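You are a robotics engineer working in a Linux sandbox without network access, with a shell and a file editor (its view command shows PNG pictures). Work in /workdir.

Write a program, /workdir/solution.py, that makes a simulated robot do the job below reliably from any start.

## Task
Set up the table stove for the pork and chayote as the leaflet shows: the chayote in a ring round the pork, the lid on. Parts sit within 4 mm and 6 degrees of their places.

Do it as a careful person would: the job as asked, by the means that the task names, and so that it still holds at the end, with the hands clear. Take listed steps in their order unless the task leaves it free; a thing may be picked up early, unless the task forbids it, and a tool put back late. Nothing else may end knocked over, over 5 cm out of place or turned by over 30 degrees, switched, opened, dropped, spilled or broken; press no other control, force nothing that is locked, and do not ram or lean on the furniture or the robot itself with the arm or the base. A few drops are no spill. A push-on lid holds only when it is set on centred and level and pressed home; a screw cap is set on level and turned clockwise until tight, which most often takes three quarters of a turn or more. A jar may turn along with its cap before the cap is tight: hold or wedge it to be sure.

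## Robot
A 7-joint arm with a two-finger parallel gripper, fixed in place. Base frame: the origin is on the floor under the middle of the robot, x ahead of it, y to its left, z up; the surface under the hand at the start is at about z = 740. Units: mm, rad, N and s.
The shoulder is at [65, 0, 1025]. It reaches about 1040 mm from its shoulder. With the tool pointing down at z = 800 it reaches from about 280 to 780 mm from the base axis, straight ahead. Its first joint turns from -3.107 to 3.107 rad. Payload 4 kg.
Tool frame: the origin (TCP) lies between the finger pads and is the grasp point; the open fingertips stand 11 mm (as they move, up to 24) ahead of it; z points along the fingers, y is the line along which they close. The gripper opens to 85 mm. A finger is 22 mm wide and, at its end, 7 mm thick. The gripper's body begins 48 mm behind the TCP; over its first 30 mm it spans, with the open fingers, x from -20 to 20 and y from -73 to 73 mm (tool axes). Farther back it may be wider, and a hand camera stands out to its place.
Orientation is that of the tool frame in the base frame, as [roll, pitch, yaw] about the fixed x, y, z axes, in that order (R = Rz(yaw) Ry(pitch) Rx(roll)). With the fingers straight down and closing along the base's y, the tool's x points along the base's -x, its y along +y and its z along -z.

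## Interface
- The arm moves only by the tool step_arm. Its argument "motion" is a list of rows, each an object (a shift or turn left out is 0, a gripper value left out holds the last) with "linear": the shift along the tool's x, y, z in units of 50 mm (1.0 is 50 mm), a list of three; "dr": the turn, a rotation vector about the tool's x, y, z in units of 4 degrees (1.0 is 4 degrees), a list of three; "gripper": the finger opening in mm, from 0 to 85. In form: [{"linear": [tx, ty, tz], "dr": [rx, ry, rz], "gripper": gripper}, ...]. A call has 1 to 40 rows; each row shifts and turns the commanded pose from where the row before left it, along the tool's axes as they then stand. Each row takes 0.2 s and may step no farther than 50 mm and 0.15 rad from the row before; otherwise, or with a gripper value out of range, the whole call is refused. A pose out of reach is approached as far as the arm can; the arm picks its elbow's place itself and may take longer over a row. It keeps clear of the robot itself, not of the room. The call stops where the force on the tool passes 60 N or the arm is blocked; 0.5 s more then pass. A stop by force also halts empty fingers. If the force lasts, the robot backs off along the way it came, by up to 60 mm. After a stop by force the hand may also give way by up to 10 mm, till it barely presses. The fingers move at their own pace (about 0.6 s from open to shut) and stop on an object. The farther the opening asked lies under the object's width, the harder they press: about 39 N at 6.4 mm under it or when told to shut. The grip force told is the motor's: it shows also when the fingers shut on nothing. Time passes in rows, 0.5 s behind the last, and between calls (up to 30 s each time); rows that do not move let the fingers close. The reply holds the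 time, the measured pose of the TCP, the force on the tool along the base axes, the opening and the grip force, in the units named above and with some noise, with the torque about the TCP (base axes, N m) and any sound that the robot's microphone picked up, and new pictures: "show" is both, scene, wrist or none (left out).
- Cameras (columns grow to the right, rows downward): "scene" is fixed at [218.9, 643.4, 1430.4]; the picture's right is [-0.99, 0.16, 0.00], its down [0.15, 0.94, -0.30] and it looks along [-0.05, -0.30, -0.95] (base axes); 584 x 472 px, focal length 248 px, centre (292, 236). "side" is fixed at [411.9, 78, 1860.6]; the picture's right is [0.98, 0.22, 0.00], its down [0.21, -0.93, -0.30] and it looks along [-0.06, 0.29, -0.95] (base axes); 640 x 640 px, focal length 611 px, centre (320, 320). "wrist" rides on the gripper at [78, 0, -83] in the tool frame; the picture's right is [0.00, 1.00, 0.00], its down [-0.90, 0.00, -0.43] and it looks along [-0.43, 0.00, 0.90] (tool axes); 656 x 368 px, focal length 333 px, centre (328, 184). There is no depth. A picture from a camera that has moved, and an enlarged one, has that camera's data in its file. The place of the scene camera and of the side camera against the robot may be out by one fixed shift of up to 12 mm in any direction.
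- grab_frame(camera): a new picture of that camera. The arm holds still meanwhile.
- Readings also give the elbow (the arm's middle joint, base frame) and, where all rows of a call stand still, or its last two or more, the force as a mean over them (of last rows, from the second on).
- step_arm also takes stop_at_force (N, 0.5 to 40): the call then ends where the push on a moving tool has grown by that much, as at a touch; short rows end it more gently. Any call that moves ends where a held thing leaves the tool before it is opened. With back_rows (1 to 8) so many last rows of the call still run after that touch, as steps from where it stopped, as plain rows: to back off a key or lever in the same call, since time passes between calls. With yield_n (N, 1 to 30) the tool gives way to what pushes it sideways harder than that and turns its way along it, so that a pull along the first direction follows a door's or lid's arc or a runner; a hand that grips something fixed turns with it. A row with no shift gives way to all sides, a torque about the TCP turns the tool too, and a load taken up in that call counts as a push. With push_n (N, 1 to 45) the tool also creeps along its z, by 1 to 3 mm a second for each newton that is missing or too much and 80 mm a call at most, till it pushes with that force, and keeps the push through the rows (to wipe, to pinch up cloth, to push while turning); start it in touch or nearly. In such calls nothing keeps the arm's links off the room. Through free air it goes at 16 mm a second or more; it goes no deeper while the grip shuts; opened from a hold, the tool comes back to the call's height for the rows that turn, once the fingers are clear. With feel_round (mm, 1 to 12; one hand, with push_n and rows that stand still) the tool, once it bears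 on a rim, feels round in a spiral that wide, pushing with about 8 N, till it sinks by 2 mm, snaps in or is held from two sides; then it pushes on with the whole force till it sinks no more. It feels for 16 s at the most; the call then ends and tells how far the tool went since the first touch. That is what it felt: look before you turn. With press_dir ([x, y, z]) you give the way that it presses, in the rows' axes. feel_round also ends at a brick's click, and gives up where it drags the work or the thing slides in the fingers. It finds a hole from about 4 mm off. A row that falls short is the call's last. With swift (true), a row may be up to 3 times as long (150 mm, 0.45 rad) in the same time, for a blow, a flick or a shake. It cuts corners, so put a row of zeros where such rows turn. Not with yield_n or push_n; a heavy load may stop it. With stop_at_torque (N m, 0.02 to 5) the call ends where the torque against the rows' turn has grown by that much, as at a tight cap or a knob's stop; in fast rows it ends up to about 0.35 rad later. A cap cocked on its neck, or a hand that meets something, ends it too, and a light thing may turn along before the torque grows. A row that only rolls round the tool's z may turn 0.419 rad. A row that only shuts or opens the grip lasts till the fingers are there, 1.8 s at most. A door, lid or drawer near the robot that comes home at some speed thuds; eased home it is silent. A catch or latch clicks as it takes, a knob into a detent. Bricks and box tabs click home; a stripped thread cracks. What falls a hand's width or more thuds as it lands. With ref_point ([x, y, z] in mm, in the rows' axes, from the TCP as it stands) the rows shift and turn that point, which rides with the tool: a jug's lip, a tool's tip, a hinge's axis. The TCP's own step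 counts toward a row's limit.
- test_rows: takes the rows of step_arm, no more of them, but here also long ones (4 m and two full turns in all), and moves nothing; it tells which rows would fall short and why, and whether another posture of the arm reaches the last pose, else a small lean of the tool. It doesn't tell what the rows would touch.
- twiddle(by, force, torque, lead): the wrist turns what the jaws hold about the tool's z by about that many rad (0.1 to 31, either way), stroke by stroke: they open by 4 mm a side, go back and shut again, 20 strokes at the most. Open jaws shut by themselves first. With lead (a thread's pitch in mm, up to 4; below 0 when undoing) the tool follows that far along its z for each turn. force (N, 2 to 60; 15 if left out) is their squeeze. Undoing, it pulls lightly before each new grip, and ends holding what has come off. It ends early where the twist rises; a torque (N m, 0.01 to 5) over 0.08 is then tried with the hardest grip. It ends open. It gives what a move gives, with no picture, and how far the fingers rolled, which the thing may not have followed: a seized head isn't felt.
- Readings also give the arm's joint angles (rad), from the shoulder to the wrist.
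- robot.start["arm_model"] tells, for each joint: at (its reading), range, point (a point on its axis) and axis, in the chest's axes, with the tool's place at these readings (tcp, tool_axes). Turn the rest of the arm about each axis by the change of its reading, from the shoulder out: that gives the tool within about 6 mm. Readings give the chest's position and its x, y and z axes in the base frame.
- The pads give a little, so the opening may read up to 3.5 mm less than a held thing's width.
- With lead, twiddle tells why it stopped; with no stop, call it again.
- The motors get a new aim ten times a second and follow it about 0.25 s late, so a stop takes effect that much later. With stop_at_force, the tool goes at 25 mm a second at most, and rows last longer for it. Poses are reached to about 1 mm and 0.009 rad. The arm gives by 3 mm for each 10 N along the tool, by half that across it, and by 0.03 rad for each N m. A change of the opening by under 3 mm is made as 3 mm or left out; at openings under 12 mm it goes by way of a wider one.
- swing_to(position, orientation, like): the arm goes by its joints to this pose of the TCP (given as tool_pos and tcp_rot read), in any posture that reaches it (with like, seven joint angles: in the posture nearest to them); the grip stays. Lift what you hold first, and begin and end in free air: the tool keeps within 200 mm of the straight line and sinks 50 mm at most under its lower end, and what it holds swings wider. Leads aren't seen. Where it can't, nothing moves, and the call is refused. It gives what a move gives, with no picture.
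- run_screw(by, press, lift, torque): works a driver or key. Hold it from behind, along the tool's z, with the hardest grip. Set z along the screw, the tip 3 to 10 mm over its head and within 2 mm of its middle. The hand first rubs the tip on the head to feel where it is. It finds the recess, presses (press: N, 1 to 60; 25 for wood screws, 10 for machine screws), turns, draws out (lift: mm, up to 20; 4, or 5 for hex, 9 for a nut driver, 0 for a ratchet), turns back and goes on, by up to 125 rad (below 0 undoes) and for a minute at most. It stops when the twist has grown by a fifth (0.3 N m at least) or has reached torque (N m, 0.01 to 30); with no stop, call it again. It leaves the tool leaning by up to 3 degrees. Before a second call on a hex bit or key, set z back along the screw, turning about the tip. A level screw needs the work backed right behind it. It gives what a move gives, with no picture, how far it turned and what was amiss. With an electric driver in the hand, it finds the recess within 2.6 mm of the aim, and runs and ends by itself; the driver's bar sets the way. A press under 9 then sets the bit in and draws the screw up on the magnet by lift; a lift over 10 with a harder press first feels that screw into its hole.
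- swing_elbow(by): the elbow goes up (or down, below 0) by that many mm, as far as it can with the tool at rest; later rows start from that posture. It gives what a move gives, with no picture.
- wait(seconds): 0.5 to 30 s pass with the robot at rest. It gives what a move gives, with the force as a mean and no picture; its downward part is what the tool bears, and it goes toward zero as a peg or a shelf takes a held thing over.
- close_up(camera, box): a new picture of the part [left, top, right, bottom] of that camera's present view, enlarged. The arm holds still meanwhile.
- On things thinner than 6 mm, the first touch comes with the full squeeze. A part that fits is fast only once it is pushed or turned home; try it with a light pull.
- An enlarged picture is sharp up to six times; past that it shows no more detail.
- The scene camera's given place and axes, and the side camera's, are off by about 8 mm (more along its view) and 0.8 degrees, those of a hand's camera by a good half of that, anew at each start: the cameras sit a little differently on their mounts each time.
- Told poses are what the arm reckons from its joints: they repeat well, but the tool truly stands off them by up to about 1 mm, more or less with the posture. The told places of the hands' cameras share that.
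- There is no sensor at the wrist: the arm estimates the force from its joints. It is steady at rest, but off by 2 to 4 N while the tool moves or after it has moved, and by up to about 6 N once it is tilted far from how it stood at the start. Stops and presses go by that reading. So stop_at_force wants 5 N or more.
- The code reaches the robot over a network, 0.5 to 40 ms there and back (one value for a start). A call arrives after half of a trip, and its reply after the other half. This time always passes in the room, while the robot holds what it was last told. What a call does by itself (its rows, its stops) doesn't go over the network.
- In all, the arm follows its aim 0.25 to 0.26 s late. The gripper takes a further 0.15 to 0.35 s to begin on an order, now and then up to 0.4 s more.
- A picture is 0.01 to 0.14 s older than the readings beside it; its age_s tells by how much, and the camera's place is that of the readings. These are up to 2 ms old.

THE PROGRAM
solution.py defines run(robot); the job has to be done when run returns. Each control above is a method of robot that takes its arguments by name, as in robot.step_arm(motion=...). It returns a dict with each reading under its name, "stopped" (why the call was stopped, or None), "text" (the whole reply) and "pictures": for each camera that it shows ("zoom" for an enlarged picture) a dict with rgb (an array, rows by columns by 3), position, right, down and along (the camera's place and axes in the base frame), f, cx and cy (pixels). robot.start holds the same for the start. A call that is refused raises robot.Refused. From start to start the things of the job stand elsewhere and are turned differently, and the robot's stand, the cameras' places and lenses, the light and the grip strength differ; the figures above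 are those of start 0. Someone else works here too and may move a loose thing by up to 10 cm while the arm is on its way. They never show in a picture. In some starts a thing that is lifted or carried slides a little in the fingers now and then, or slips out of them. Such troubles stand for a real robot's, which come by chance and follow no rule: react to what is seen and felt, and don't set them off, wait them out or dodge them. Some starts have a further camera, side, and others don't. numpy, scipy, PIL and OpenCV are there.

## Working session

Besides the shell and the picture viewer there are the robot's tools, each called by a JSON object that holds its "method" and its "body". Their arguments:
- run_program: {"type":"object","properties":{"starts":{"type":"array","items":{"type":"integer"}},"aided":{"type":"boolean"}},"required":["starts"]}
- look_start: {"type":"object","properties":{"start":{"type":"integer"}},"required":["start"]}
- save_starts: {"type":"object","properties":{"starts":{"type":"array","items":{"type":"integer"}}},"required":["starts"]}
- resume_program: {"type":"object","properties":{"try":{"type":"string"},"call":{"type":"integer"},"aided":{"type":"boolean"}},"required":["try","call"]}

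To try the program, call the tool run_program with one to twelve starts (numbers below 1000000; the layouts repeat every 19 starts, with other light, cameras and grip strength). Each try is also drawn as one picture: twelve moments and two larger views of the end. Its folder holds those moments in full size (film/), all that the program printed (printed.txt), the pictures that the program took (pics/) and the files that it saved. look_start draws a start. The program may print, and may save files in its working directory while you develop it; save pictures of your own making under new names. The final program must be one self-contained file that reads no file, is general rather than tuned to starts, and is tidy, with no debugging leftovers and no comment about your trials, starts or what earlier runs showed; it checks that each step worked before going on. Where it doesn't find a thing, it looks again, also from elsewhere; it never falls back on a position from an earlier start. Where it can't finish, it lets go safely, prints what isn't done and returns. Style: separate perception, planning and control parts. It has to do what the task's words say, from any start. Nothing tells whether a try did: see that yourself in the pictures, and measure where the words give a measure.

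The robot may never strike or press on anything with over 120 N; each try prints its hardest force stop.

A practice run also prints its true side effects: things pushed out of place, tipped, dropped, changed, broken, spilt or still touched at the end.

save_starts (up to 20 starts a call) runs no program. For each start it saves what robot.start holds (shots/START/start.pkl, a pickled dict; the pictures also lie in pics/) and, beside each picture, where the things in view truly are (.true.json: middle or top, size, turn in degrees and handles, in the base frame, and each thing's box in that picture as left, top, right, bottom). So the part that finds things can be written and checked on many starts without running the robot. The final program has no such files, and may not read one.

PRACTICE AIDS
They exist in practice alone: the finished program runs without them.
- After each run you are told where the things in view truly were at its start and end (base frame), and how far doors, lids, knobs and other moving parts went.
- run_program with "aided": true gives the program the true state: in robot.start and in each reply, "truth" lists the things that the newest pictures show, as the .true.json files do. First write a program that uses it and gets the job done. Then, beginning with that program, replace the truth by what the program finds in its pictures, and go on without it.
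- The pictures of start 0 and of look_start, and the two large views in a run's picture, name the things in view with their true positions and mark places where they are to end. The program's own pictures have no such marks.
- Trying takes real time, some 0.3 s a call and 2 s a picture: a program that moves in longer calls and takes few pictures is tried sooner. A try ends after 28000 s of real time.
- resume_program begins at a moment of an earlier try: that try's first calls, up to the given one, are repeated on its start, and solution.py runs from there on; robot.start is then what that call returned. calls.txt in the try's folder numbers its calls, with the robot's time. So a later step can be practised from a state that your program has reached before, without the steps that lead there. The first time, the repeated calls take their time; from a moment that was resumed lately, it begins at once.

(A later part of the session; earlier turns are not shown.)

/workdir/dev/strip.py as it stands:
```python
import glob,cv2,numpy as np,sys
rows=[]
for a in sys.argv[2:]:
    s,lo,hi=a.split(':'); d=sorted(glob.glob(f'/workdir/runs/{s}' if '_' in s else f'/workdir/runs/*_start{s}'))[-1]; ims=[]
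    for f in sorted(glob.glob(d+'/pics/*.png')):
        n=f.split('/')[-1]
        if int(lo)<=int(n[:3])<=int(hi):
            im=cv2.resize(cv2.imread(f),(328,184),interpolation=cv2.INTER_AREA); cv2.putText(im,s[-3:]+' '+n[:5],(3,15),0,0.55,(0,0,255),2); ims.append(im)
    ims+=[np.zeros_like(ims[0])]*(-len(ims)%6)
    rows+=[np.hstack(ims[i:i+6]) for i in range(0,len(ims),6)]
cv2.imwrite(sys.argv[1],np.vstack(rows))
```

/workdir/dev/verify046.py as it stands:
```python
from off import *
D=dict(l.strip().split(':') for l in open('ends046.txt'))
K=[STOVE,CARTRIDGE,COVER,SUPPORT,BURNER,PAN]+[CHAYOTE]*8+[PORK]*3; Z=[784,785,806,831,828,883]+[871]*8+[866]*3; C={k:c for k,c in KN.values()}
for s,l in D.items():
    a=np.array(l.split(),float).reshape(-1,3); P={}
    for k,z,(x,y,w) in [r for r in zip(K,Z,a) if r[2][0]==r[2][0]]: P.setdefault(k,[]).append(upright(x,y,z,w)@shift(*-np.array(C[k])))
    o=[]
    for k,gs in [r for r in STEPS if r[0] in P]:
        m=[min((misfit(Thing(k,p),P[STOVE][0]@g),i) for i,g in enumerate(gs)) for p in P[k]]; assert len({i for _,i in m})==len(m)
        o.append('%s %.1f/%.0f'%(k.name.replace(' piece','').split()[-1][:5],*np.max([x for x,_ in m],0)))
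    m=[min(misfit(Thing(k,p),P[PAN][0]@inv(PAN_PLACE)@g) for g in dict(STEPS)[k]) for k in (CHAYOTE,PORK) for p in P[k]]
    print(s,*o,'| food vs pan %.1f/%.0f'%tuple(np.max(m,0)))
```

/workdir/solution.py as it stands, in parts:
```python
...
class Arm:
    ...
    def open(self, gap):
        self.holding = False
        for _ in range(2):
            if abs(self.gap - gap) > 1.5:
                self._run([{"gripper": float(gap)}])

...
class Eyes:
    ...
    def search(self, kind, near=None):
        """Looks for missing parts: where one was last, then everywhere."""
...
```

View /tmp/a.png

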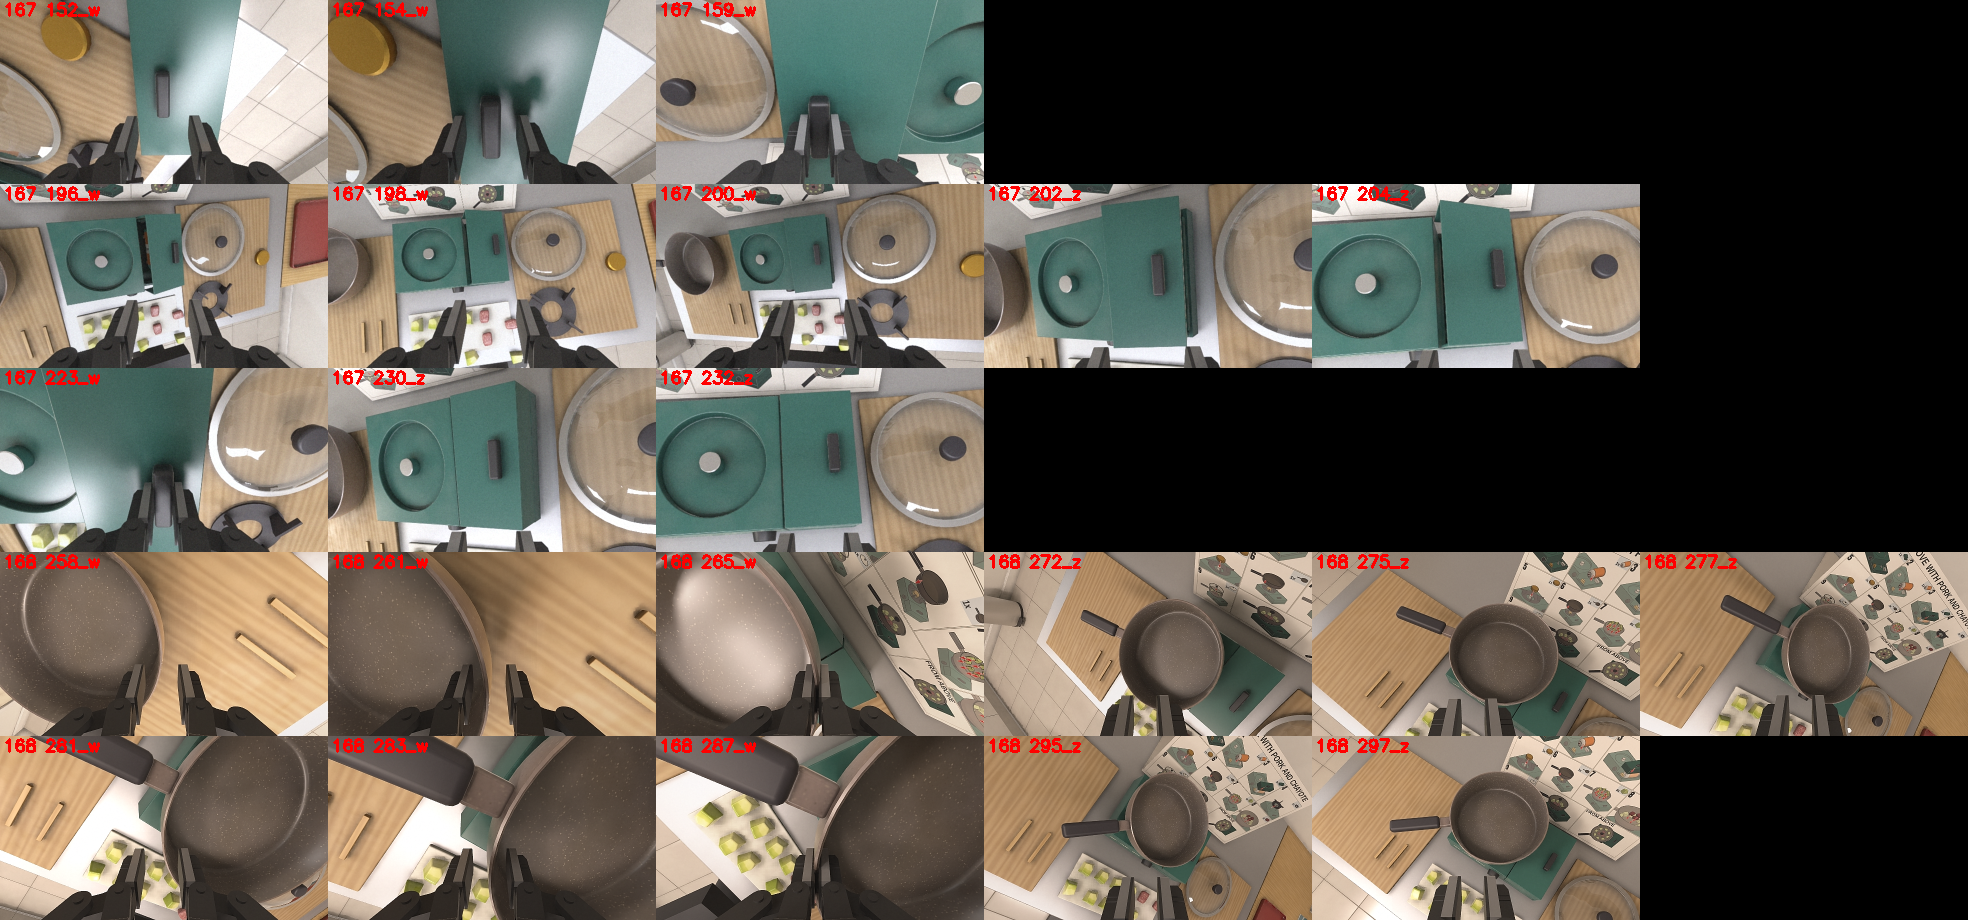

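View /tmp/b.png

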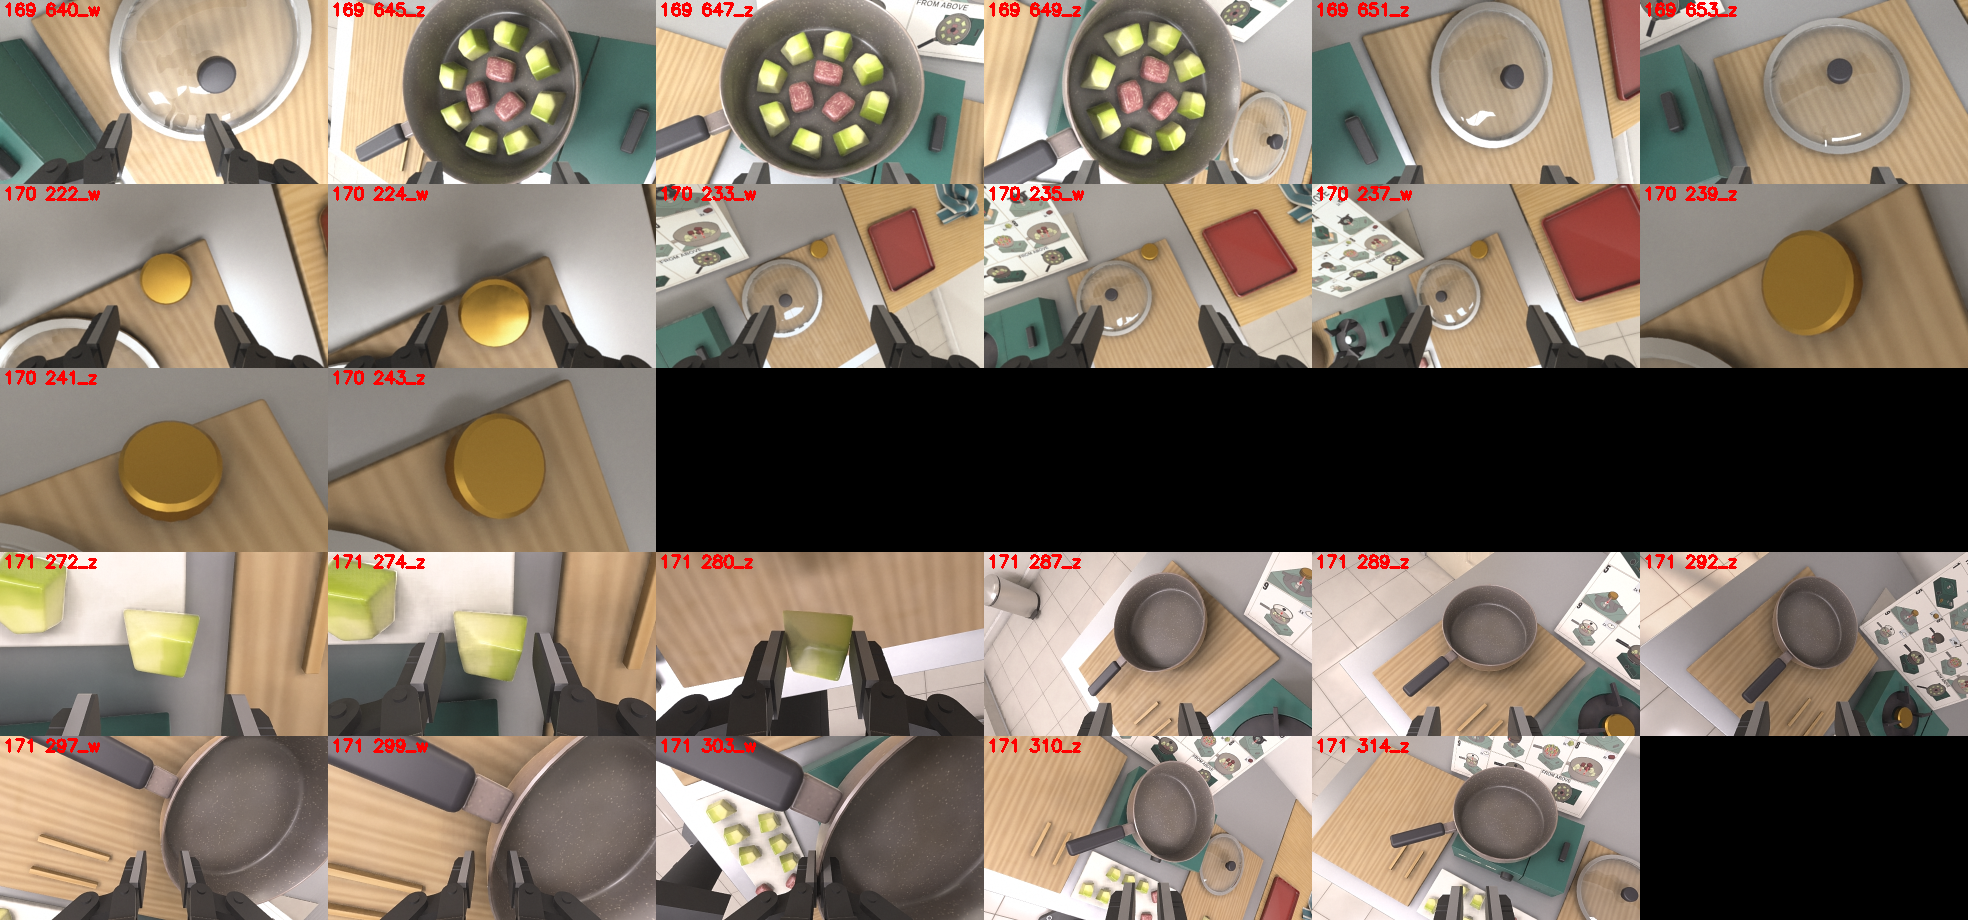

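View /tmp/c.png

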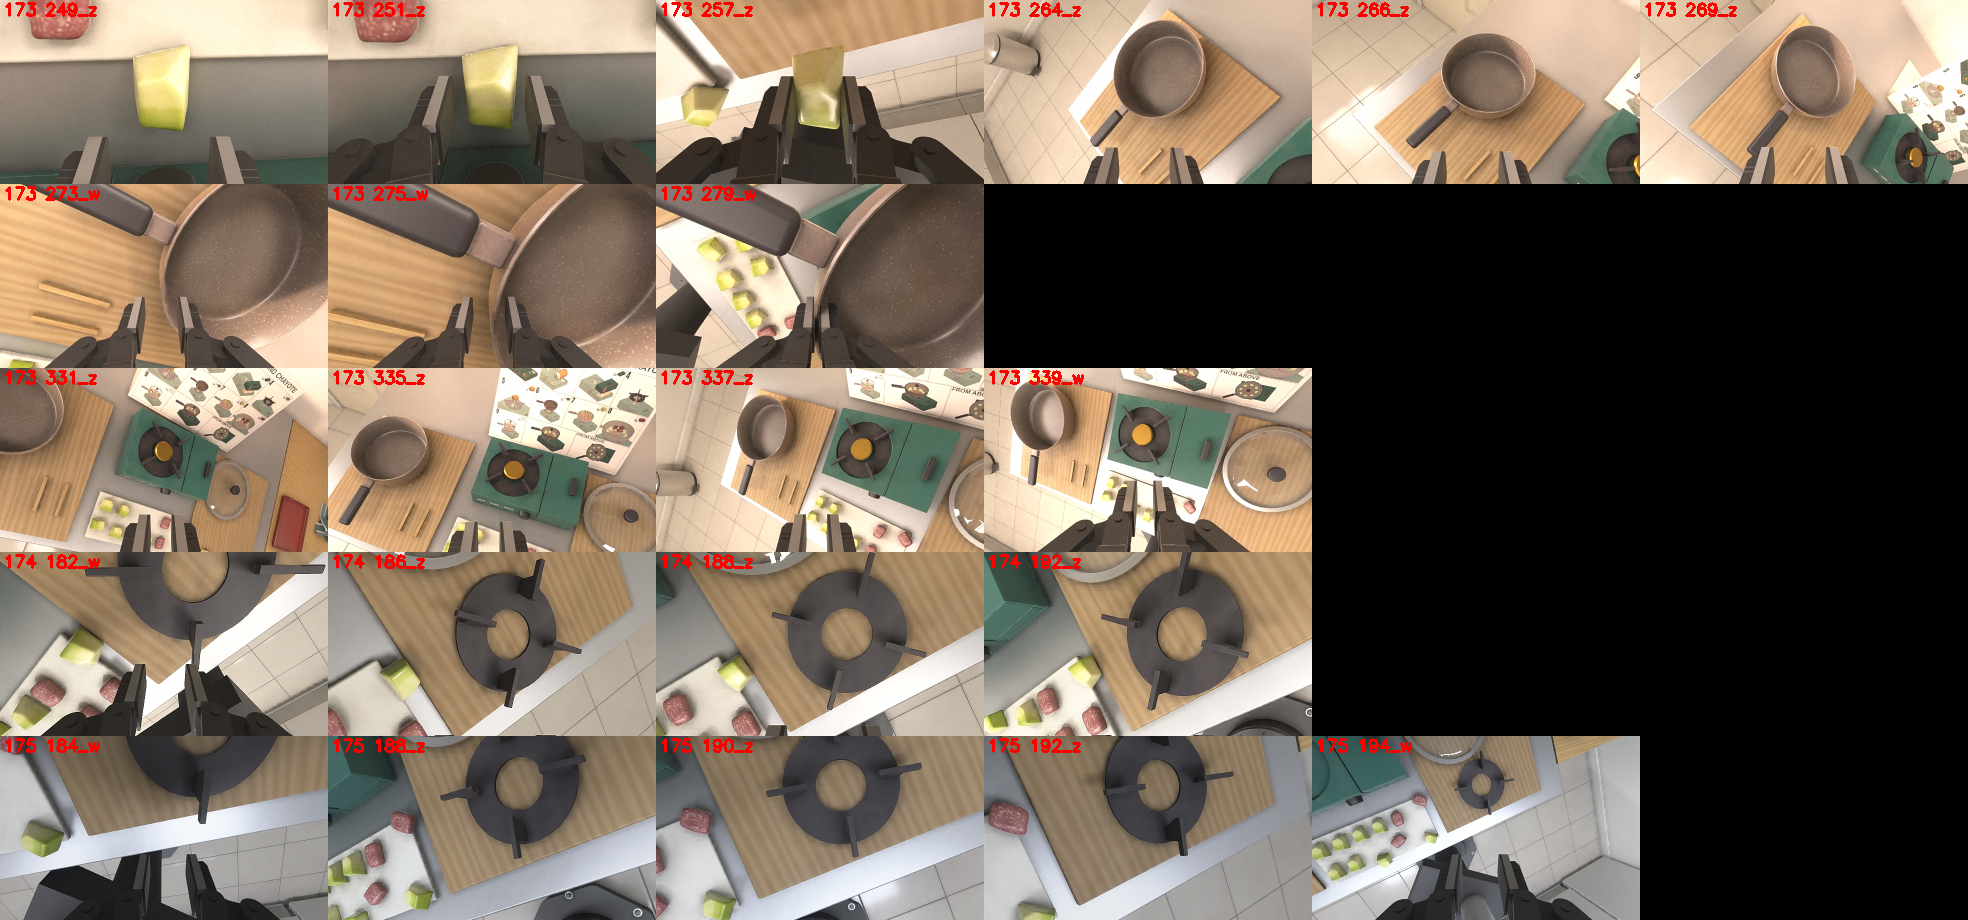

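```bash
cd /workdir; cmp dev/final_046.py solution.py && echo same; cmp runs/046_start175/solution.py solution.py && echo same_as_run; echo 167; sed -n 157,198p runs/046_start167/calls.txt; echo 170; sed -n 220,235p runs/046_start170/calls.txt; sed -n 1419,1550p solution.py
```

```text
same
same_as_run
167
157 315.5 s step_arm
158 316.9 s step_arm
159 318.8 s step_arm
160 320.2 s step_arm
161 321.5 s step_arm
162 322.7 s step_arm
163 323.8 s step_arm
164 325.5 s step_arm
165 326.8 s step_arm
166 332.6 s step_arm
167 332.6 s grab_frame
168 334.1 s step_arm
169 334.1 s grab_frame
170 337.4 s step_arm
171 337.4 s grab_frame
172 344.3 s step_arm
173 344.3 s close_up
174 347.2 s step_arm
175 347.2 s close_up
176 349.1 s step_arm
177 349.1 s close_up
178 351.3 s step_arm
179 351.3 s close_up
180 353.1 s step_arm
181 353.1 s close_up
182 355.7 s step_arm
183 355.7 s close_up
184 358.3 s step_arm
185 360.2 s step_arm
186 360.2 s grab_frame
187 364.0 s step_arm
188 364.0 s grab_frame
189 365.6 s step_arm
190 367.5 s step_arm
191 369.8 s step_arm
192 369.8 s grab_frame
193 372.6 s step_arm
194 375.6 s step_arm
195 376.8 s step_arm
196 378.5 s step_arm
197 380.0 s step_arm
198 381.8 s step_arm
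170
220 450.8 s grab_frame
221 452.7 s step_arm
222 454.7 s step_arm
223 461.0 s step_arm
224 461.0 s grab_frame
225 463.9 s step_arm
226 466.9 s step_arm
227 468.3 s step_arm
228 470.1 s step_arm
229 471.6 s step_arm
230 473.6 s step_arm
231 477.2 s swing_to
232 477.2 s close_up
233 479.5 s step_arm
234 479.6 s close_up
235 481.8 s step_arm
class Arm:
    """Moves the tool; its pose is the told one, corrected for the joints' zeros."""

    def __init__(self, robot):
        self.robot, self.calibration = robot, Calibration()
        self.holding = False
        self._read(robot.start)

    def _read(self, reply):
        axes = Rotation.from_euler("xyz", reply["tcp_rot"]).as_matrix()
        self.told = frame(axes, reply["tool_pos"])
        self.gap, self.squeeze = reply["finger_gap"], reply["gripper_force"]
        self.joints, self.elbow = np.degrees(reply["joint angles"]), np.array(reply["elbow"])
        self.stopped = reply["stopped"] or ""

    @property
    def hinges(self):
        """The axes of all joints but the first and the last."""
        model, hinges = self.robot.start["arm_model"], []
        link = shift(*self.robot.start["chest position"])
        for point, axis, angle in zip(np.array(model["point"]), np.array(model["axis"]),
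                                      self.joints - np.degrees(model["at"])):
            hinges.append((apply(link, point), link[:3, :3] @ axis))
            link = link @ shift(*point) @ turn(*angle * axis) @ shift(*-point)
        return np.array(hinges[1:-1])

    @property
    def pose(self):
        return nudged(self.told, levers(self.told, self.hinges) @ self.calibration.zeros)

    def _aim(self, goal):
        """The told pose at which the tool is about at the goal."""
        error = self.told @ inv(self.pose)
        return frame((error @ goal)[:3, :3], (goal + self.told - self.pose)[:3, 3])

    def _rows(self, aims, pace):
        rows, here, twist = [], self.told, self.joints[6]
        for aim in aims:
            for pose in way(here, aim, pace, min(8.0, pace / 5), twist):
                step = step_between(here, pose)
                rows.append({"linear": list(step[:3] / 50), "dr": list(step[3:] / 4)})
                here, twist = pose, twist + wrapped(wrist_twist(pose) - twist)
            rows.append({"linear": [0, 0, 0]})
        return rows

    def _check_arrival(self, aim):
        if np.greater(apart(self.told, aim), (4, 2.5)).any():
            raise Blocked(self.stopped or "the arm fell short of a pose")

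    def _run(self, rows, **options):
        for first in range(0, len(rows), 40):
            self._read(self.robot.step_arm(motion=rows[first:first + 40], **options))
            if self.holding and ("left the tool" in self.stopped or not self.feels_part()):
                self.holding = False
                raise Slipped
            if self.stopped:
                return

    def feels_part(self):
        return self.gap > 1.2 and self.squeeze > 1.0

    def is_at(self, goal, distance=4.0):
        off, angle = apart(self.pose, goal)
        return off < distance and angle < 2.5

    def move(self, *goals, pace=45.0):
        """Through free air; the pace is the length of a row."""
        aims = [self._aim(goal) for goal in goals]
        self._run(self._rows(aims, pace))
        self._check_arrival(aims[-1])

    def travel(self, goal):
        """High over everything, by way of the joints where the straight way falls short.

        It ends with the elbow up, and leaning away from the scene camera's mast if that is near.
        """
        mast_side = np.sign(self.robot.start["pictures"]["scene"]["position"][1])
        bearing = heading(wrist(goal))
        swivel = 22 * mast_side if bearing * mast_side > 65 else 0
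        try:
            self.move(goal)
        except Blocked:
            self.swing(goal, swivel)
        aside = apply(turn(z=-bearing), self.elbow - SHOULDER)[1]
        wound_up = abs(self.joints[0]) > 140 or abs(self.joints[2]) > (125 if swivel else 70)
        if wound_up or abs(aside + 3 * swivel) > 150 or (swivel and aside * mast_side > -20):
            self.swing(goal, swivel)

    def swing(self, goal, swivel=0.0):
        aim = self._aim(goal)
        angles = Rotation.from_matrix(aim[:3, :3]).as_euler("xyz")
        with suppress(self.robot.Refused):
            self._read(self.robot.swing_to(position=list(aim[:3, 3]), orientation=list(angles),
                                           like=list(np.radians(posture(aim, swivel)))))
        self._check_arrival(aim)

    def creep(self, goal, force=7.0, pace=4.0, touch_zone=0.0):
        """Slowly, till there or in touch; tells whether it got there.

        The force reading is rough, so a stop counts only within the zone before the goal where a
        touch is due, or if a second go gains no ground.
        """
        for _ in range(6):
            before = apart(self.pose, goal)[0]
            self._run(self._rows([self._aim(goal)], pace), stop_at_force=force)
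            if not self.stopped or self.is_at(goal, 1.0):
                return self.is_at(goal)
            if not touch_zone < apart(self.pose, goal)[0] < before - 1.0:
                break
        return False

    def close(self, gap):
        self._run([{"gripper": float(gap)}])
        if self.gap > gap + 1 and self.squeeze < 3:
            self._run([{"linear": [0, 0, 0]}] * 3)
        self.holding = self.feels_part()

    def open(self, gap):
        self.holding = False
        for _ in range(2):
            if abs(self.gap - gap) > 1.5:
                self._run([{"gripper": float(gap)}])

    def view(self, window=None):
        """The hand camera's view, or an enlarged window of it."""
        if window is None:
            picture = self.robot.grab_frame(camera="wrist")["pictures"]["wrist"]
        else:
            picture = self.robot.close_up(camera="wrist", box=window)["pictures"]["zoom"]
        return View(picture, self.told, self.hinges, self.gap, self.calibration)
```

```bash
cd /workdir/dev; python strip.py /tmp/d.png 046_start165:390:423 046_start167:431:463 046_start167:562:583 046_start167:641:672 046_start171:510:543 046_start173:563:595; python strip.py /tmp/e.png 046_start170:205:243 046_start171:245:256 046_start173:359:380 046_start169:620:655
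```

```text
(no output)
```

```bash
cd /workdir; echo 167; sed -n 127,168p runs/046_start167/calls.txt | awk '{printf "%s %s %s (%.1f)\n",$1,$2,$4,$2-p; p=$2}'; echo 170; sed -n 186,200p runs/046_start170/calls.txt | awk '{printf "%s %s %s (%.1f)\n",$1,$2,$4,$2-p; p=$2}'
```

```text
167
127 267.7 grab_frame (267.7)
128 271.4 step_arm (3.7)
129 271.5 grab_frame (0.1)
130 272.9 step_arm (1.4)
131 274.9 step_arm (2.0)
132 281.8 step_arm (6.9)
133 281.8 grab_frame (0.0)
134 283.7 step_arm (1.9)
135 285.1 step_arm (1.4)
136 286.3 step_arm (1.2)
137 287.5 step_arm (1.2)
138 288.6 step_arm (1.1)
139 290.1 step_arm (1.5)
140 291.6 step_arm (1.5)
141 293.2 step_arm (1.6)
142 294.7 step_arm (1.5)
143 295.9 step_arm (1.2)
144 297.4 step_arm (1.5)
145 298.8 step_arm (1.4)
146 300.1 step_arm (1.3)
147 301.6 step_arm (1.5)
148 302.9 step_arm (1.3)
149 304.3 step_arm (1.4)
150 305.9 step_arm (1.6)
151 307.1 step_arm (1.2)
152 308.4 step_arm (1.3)
153 310.1 step_arm (1.7)
154 311.3 step_arm (1.2)
155 312.6 step_arm (1.3)
156 314.2 step_arm (1.6)
157 315.5 step_arm (1.3)
158 316.9 step_arm (1.4)
159 318.8 step_arm (1.9)
160 320.2 step_arm (1.4)
161 321.5 step_arm (1.3)
162 322.7 step_arm (1.2)
163 323.8 step_arm (1.1)
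164 325.5 step_arm (1.7)
165 326.8 step_arm (1.3)
166 332.6 step_arm (5.8)
167 332.6 grab_frame (0.0)
168 334.1 step_arm (1.5)
170
186 402.0 step_arm (402.0)
187 403.5 step_arm (1.5)
188 406.1 step_arm (2.6)
189 406.1 grab_frame (0.0)
190 409.8 step_arm (3.7)
191 409.8 grab_frame (0.0)
192 411.9 step_arm (2.1)
193 413.8 step_arm (1.9)
194 415.6 step_arm (1.8)
195 416.9 step_arm (1.3)
196 418.7 step_arm (1.8)
197 420.1 step_arm (1.4)
198 421.8 step_arm (1.7)
199 421.8 grab_frame (0.0)
200 423.5 step_arm (1.7)
```

View /tmp/d.png

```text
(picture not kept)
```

View /tmp/e.png

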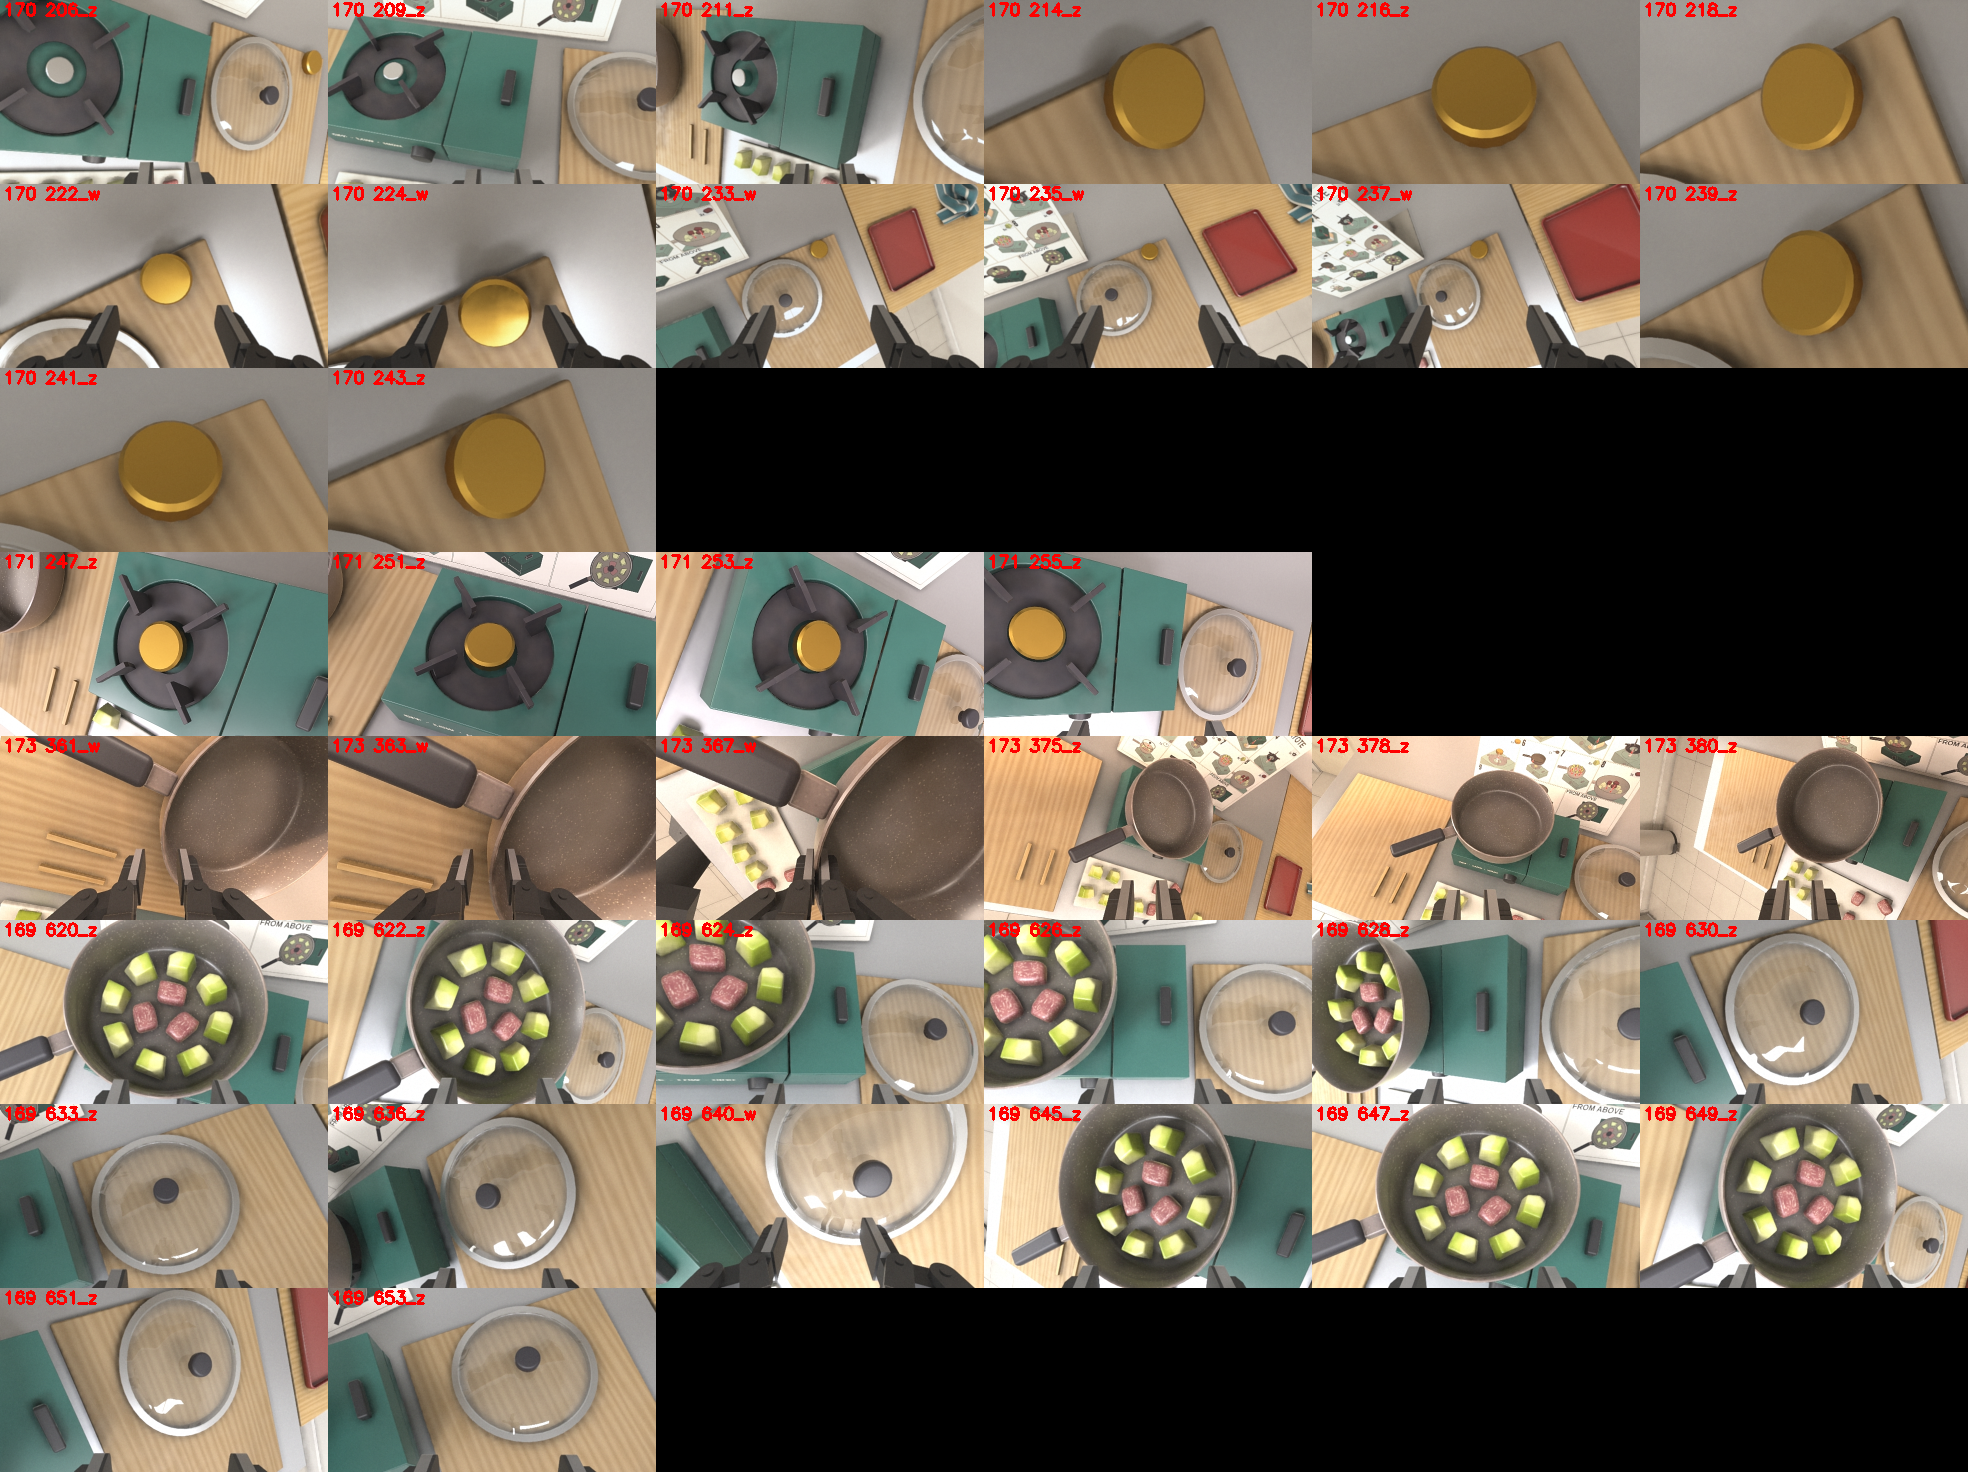

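```bash
cd /workdir; for s in 164 166; do ls runs/046_start$s/pics/*wrist.png | xargs -n1 basename | cut -c1-3 | tr '\n' ' '; echo; done; python - <<'E'
import ast
src=open('/workdir/solution.py').read(); ast.parse(src)
import re
print([l for l in src.splitlines() if re.search(r'\bopen\(|truth|pickle|imwrite|np\.load|print\(',l) and 'arm.open' not in l])
E
cd dev; python verify046.py | tail -30
```

```text
000 006 008 010 013 015 017 020 024 026 028 031 033 036 038 041 043 046 048 113 115 120 155 157 161 186 188 194 218 220 224 255 257 261 294 296 300 672 674 678 
000 004 007 009 011 014 016 018 021 025 027 029 032 035 037 040 042 045 047 115 118 122 146 148 153 177 179 184 215 217 222 257 259 263 678 680 684 
['    def open(self, gap):', '        print(f"Not done: {\', \'.join(names)} ({reason}).")', '        print("The stove is set up; each part was measured in its place.")']
164 cartr 1.1/0 cover 1.2/0 suppo 1.1/0 head 1.1/0 pan 2.1/0 chayo 1.9/2 pork 2.3/1 | food vs pan 2.5/2
165 cartr 0.4/0 cover 0.1/0 suppo 0.3/0 head 0.3/0 pan 0.6/0 chayo 1.9/3 pork 1.6/1 | food vs pan 1.6/3
166 cartr 1.1/0 cover 1.0/0 suppo 0.8/0 head 0.5/0 pan 1.4/0 chayo 2.5/3 pork 1.3/1 | food vs pan 1.9/3
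167 cartr 2.3/0 cover 1.3/0 suppo 0.8/0 head 1.5/0 pan 0.8/0 chayo 2.1/3 pork 1.3/1 | food vs pan 1.7/3
168 cartr 2.2/0 cover 2.1/0 suppo 1.4/0 head 0.0/0 pan 0.9/0 chayo 2.2/2 pork 1.0/1 | food vs pan 3.1/2
169 cartr 1.0/0 cover 1.1/0 suppo 1.0/0 head 0.0/0 pan 1.3/0 chayo 1.7/2 pork 0.8/0 | food vs pan 2.2/2
170 cartr 1.4/0 cover 0.3/0 suppo 1.2/0 head 0.3/0 pan 0.8/0 chayo 1.9/2 pork 2.4/1 | food vs pan 1.7/2
171 cartr 1.3/0 cover 1.1/0 suppo 0.9/0 pan 1.5/0 chayo 2.1/2 pork 2.3/1 | food vs pan 1.5/2
172 cartr 0.3/1 cover 0.7/0 suppo 1.9/1 head 1.4/0 pan 0.9/1 chayo 2.7/2 pork 1.1/1 | food vs pan 3.0/2
173 cartr 0.4/0 cover 0.4/0 suppo 1.6/0 head 1.5/0 pan 0.9/0 chayo 1.8/4 pork 1.4/1 | food vs pan 1.3/4
174 cartr 1.0/0 cover 0.5/0 suppo 1.0/0 head 1.0/0 pan 1.6/1 chayo 2.0/3 pork 1.5/2 | food vs pan 2.8/2
175 cartr 1.8/0 cover 1.3/0 suppo 1.7/0 head 1.2/0 pan 0.7/0 chayo 2.7/2 pork 0.9/1 | food vs pan 2.0/2
```

```bash
cd /workdir/dev; python strip.py /tmp/f.png 046_start164:113:135 046_start164:155:171 046_start164:186:203; cmp final_046.py ../solution.py && echo same
```

```text
same
```

View /tmp/f.png

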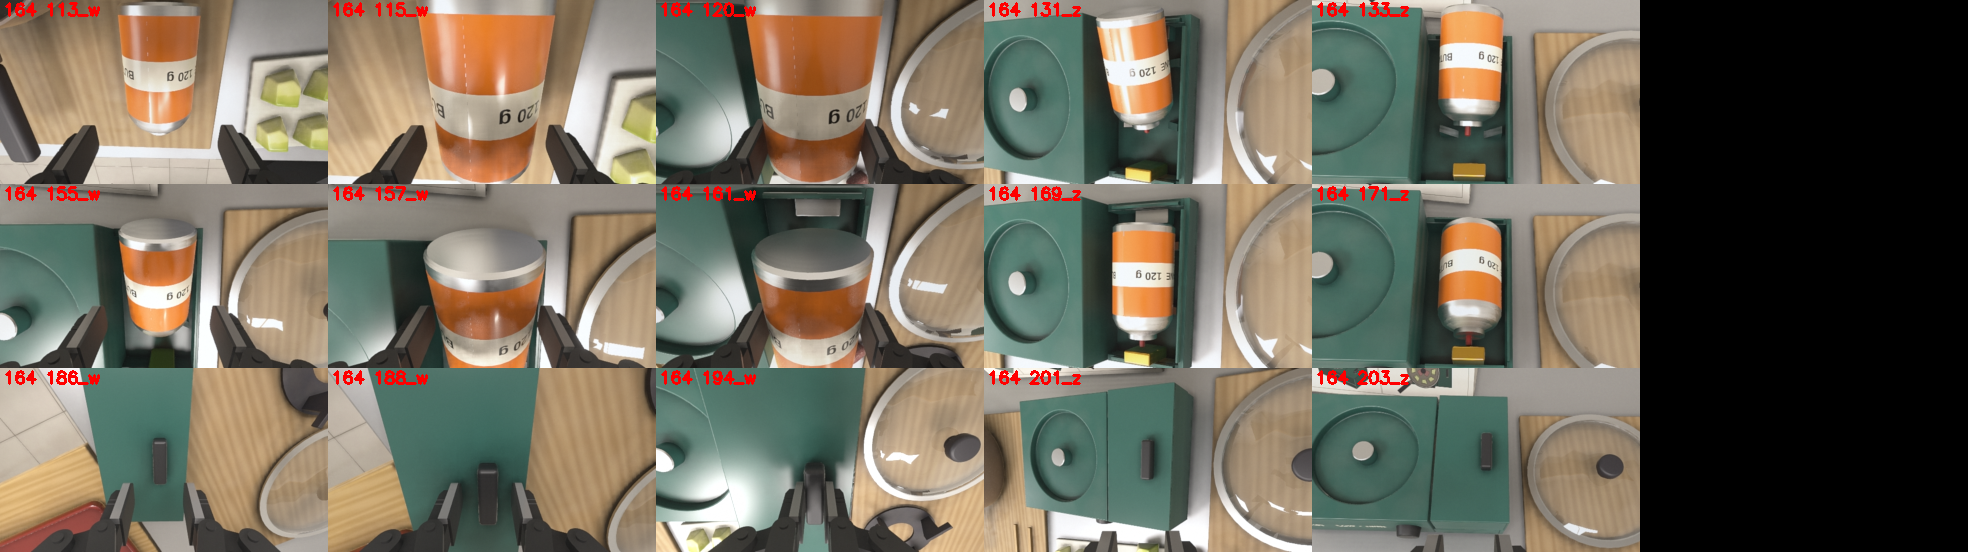

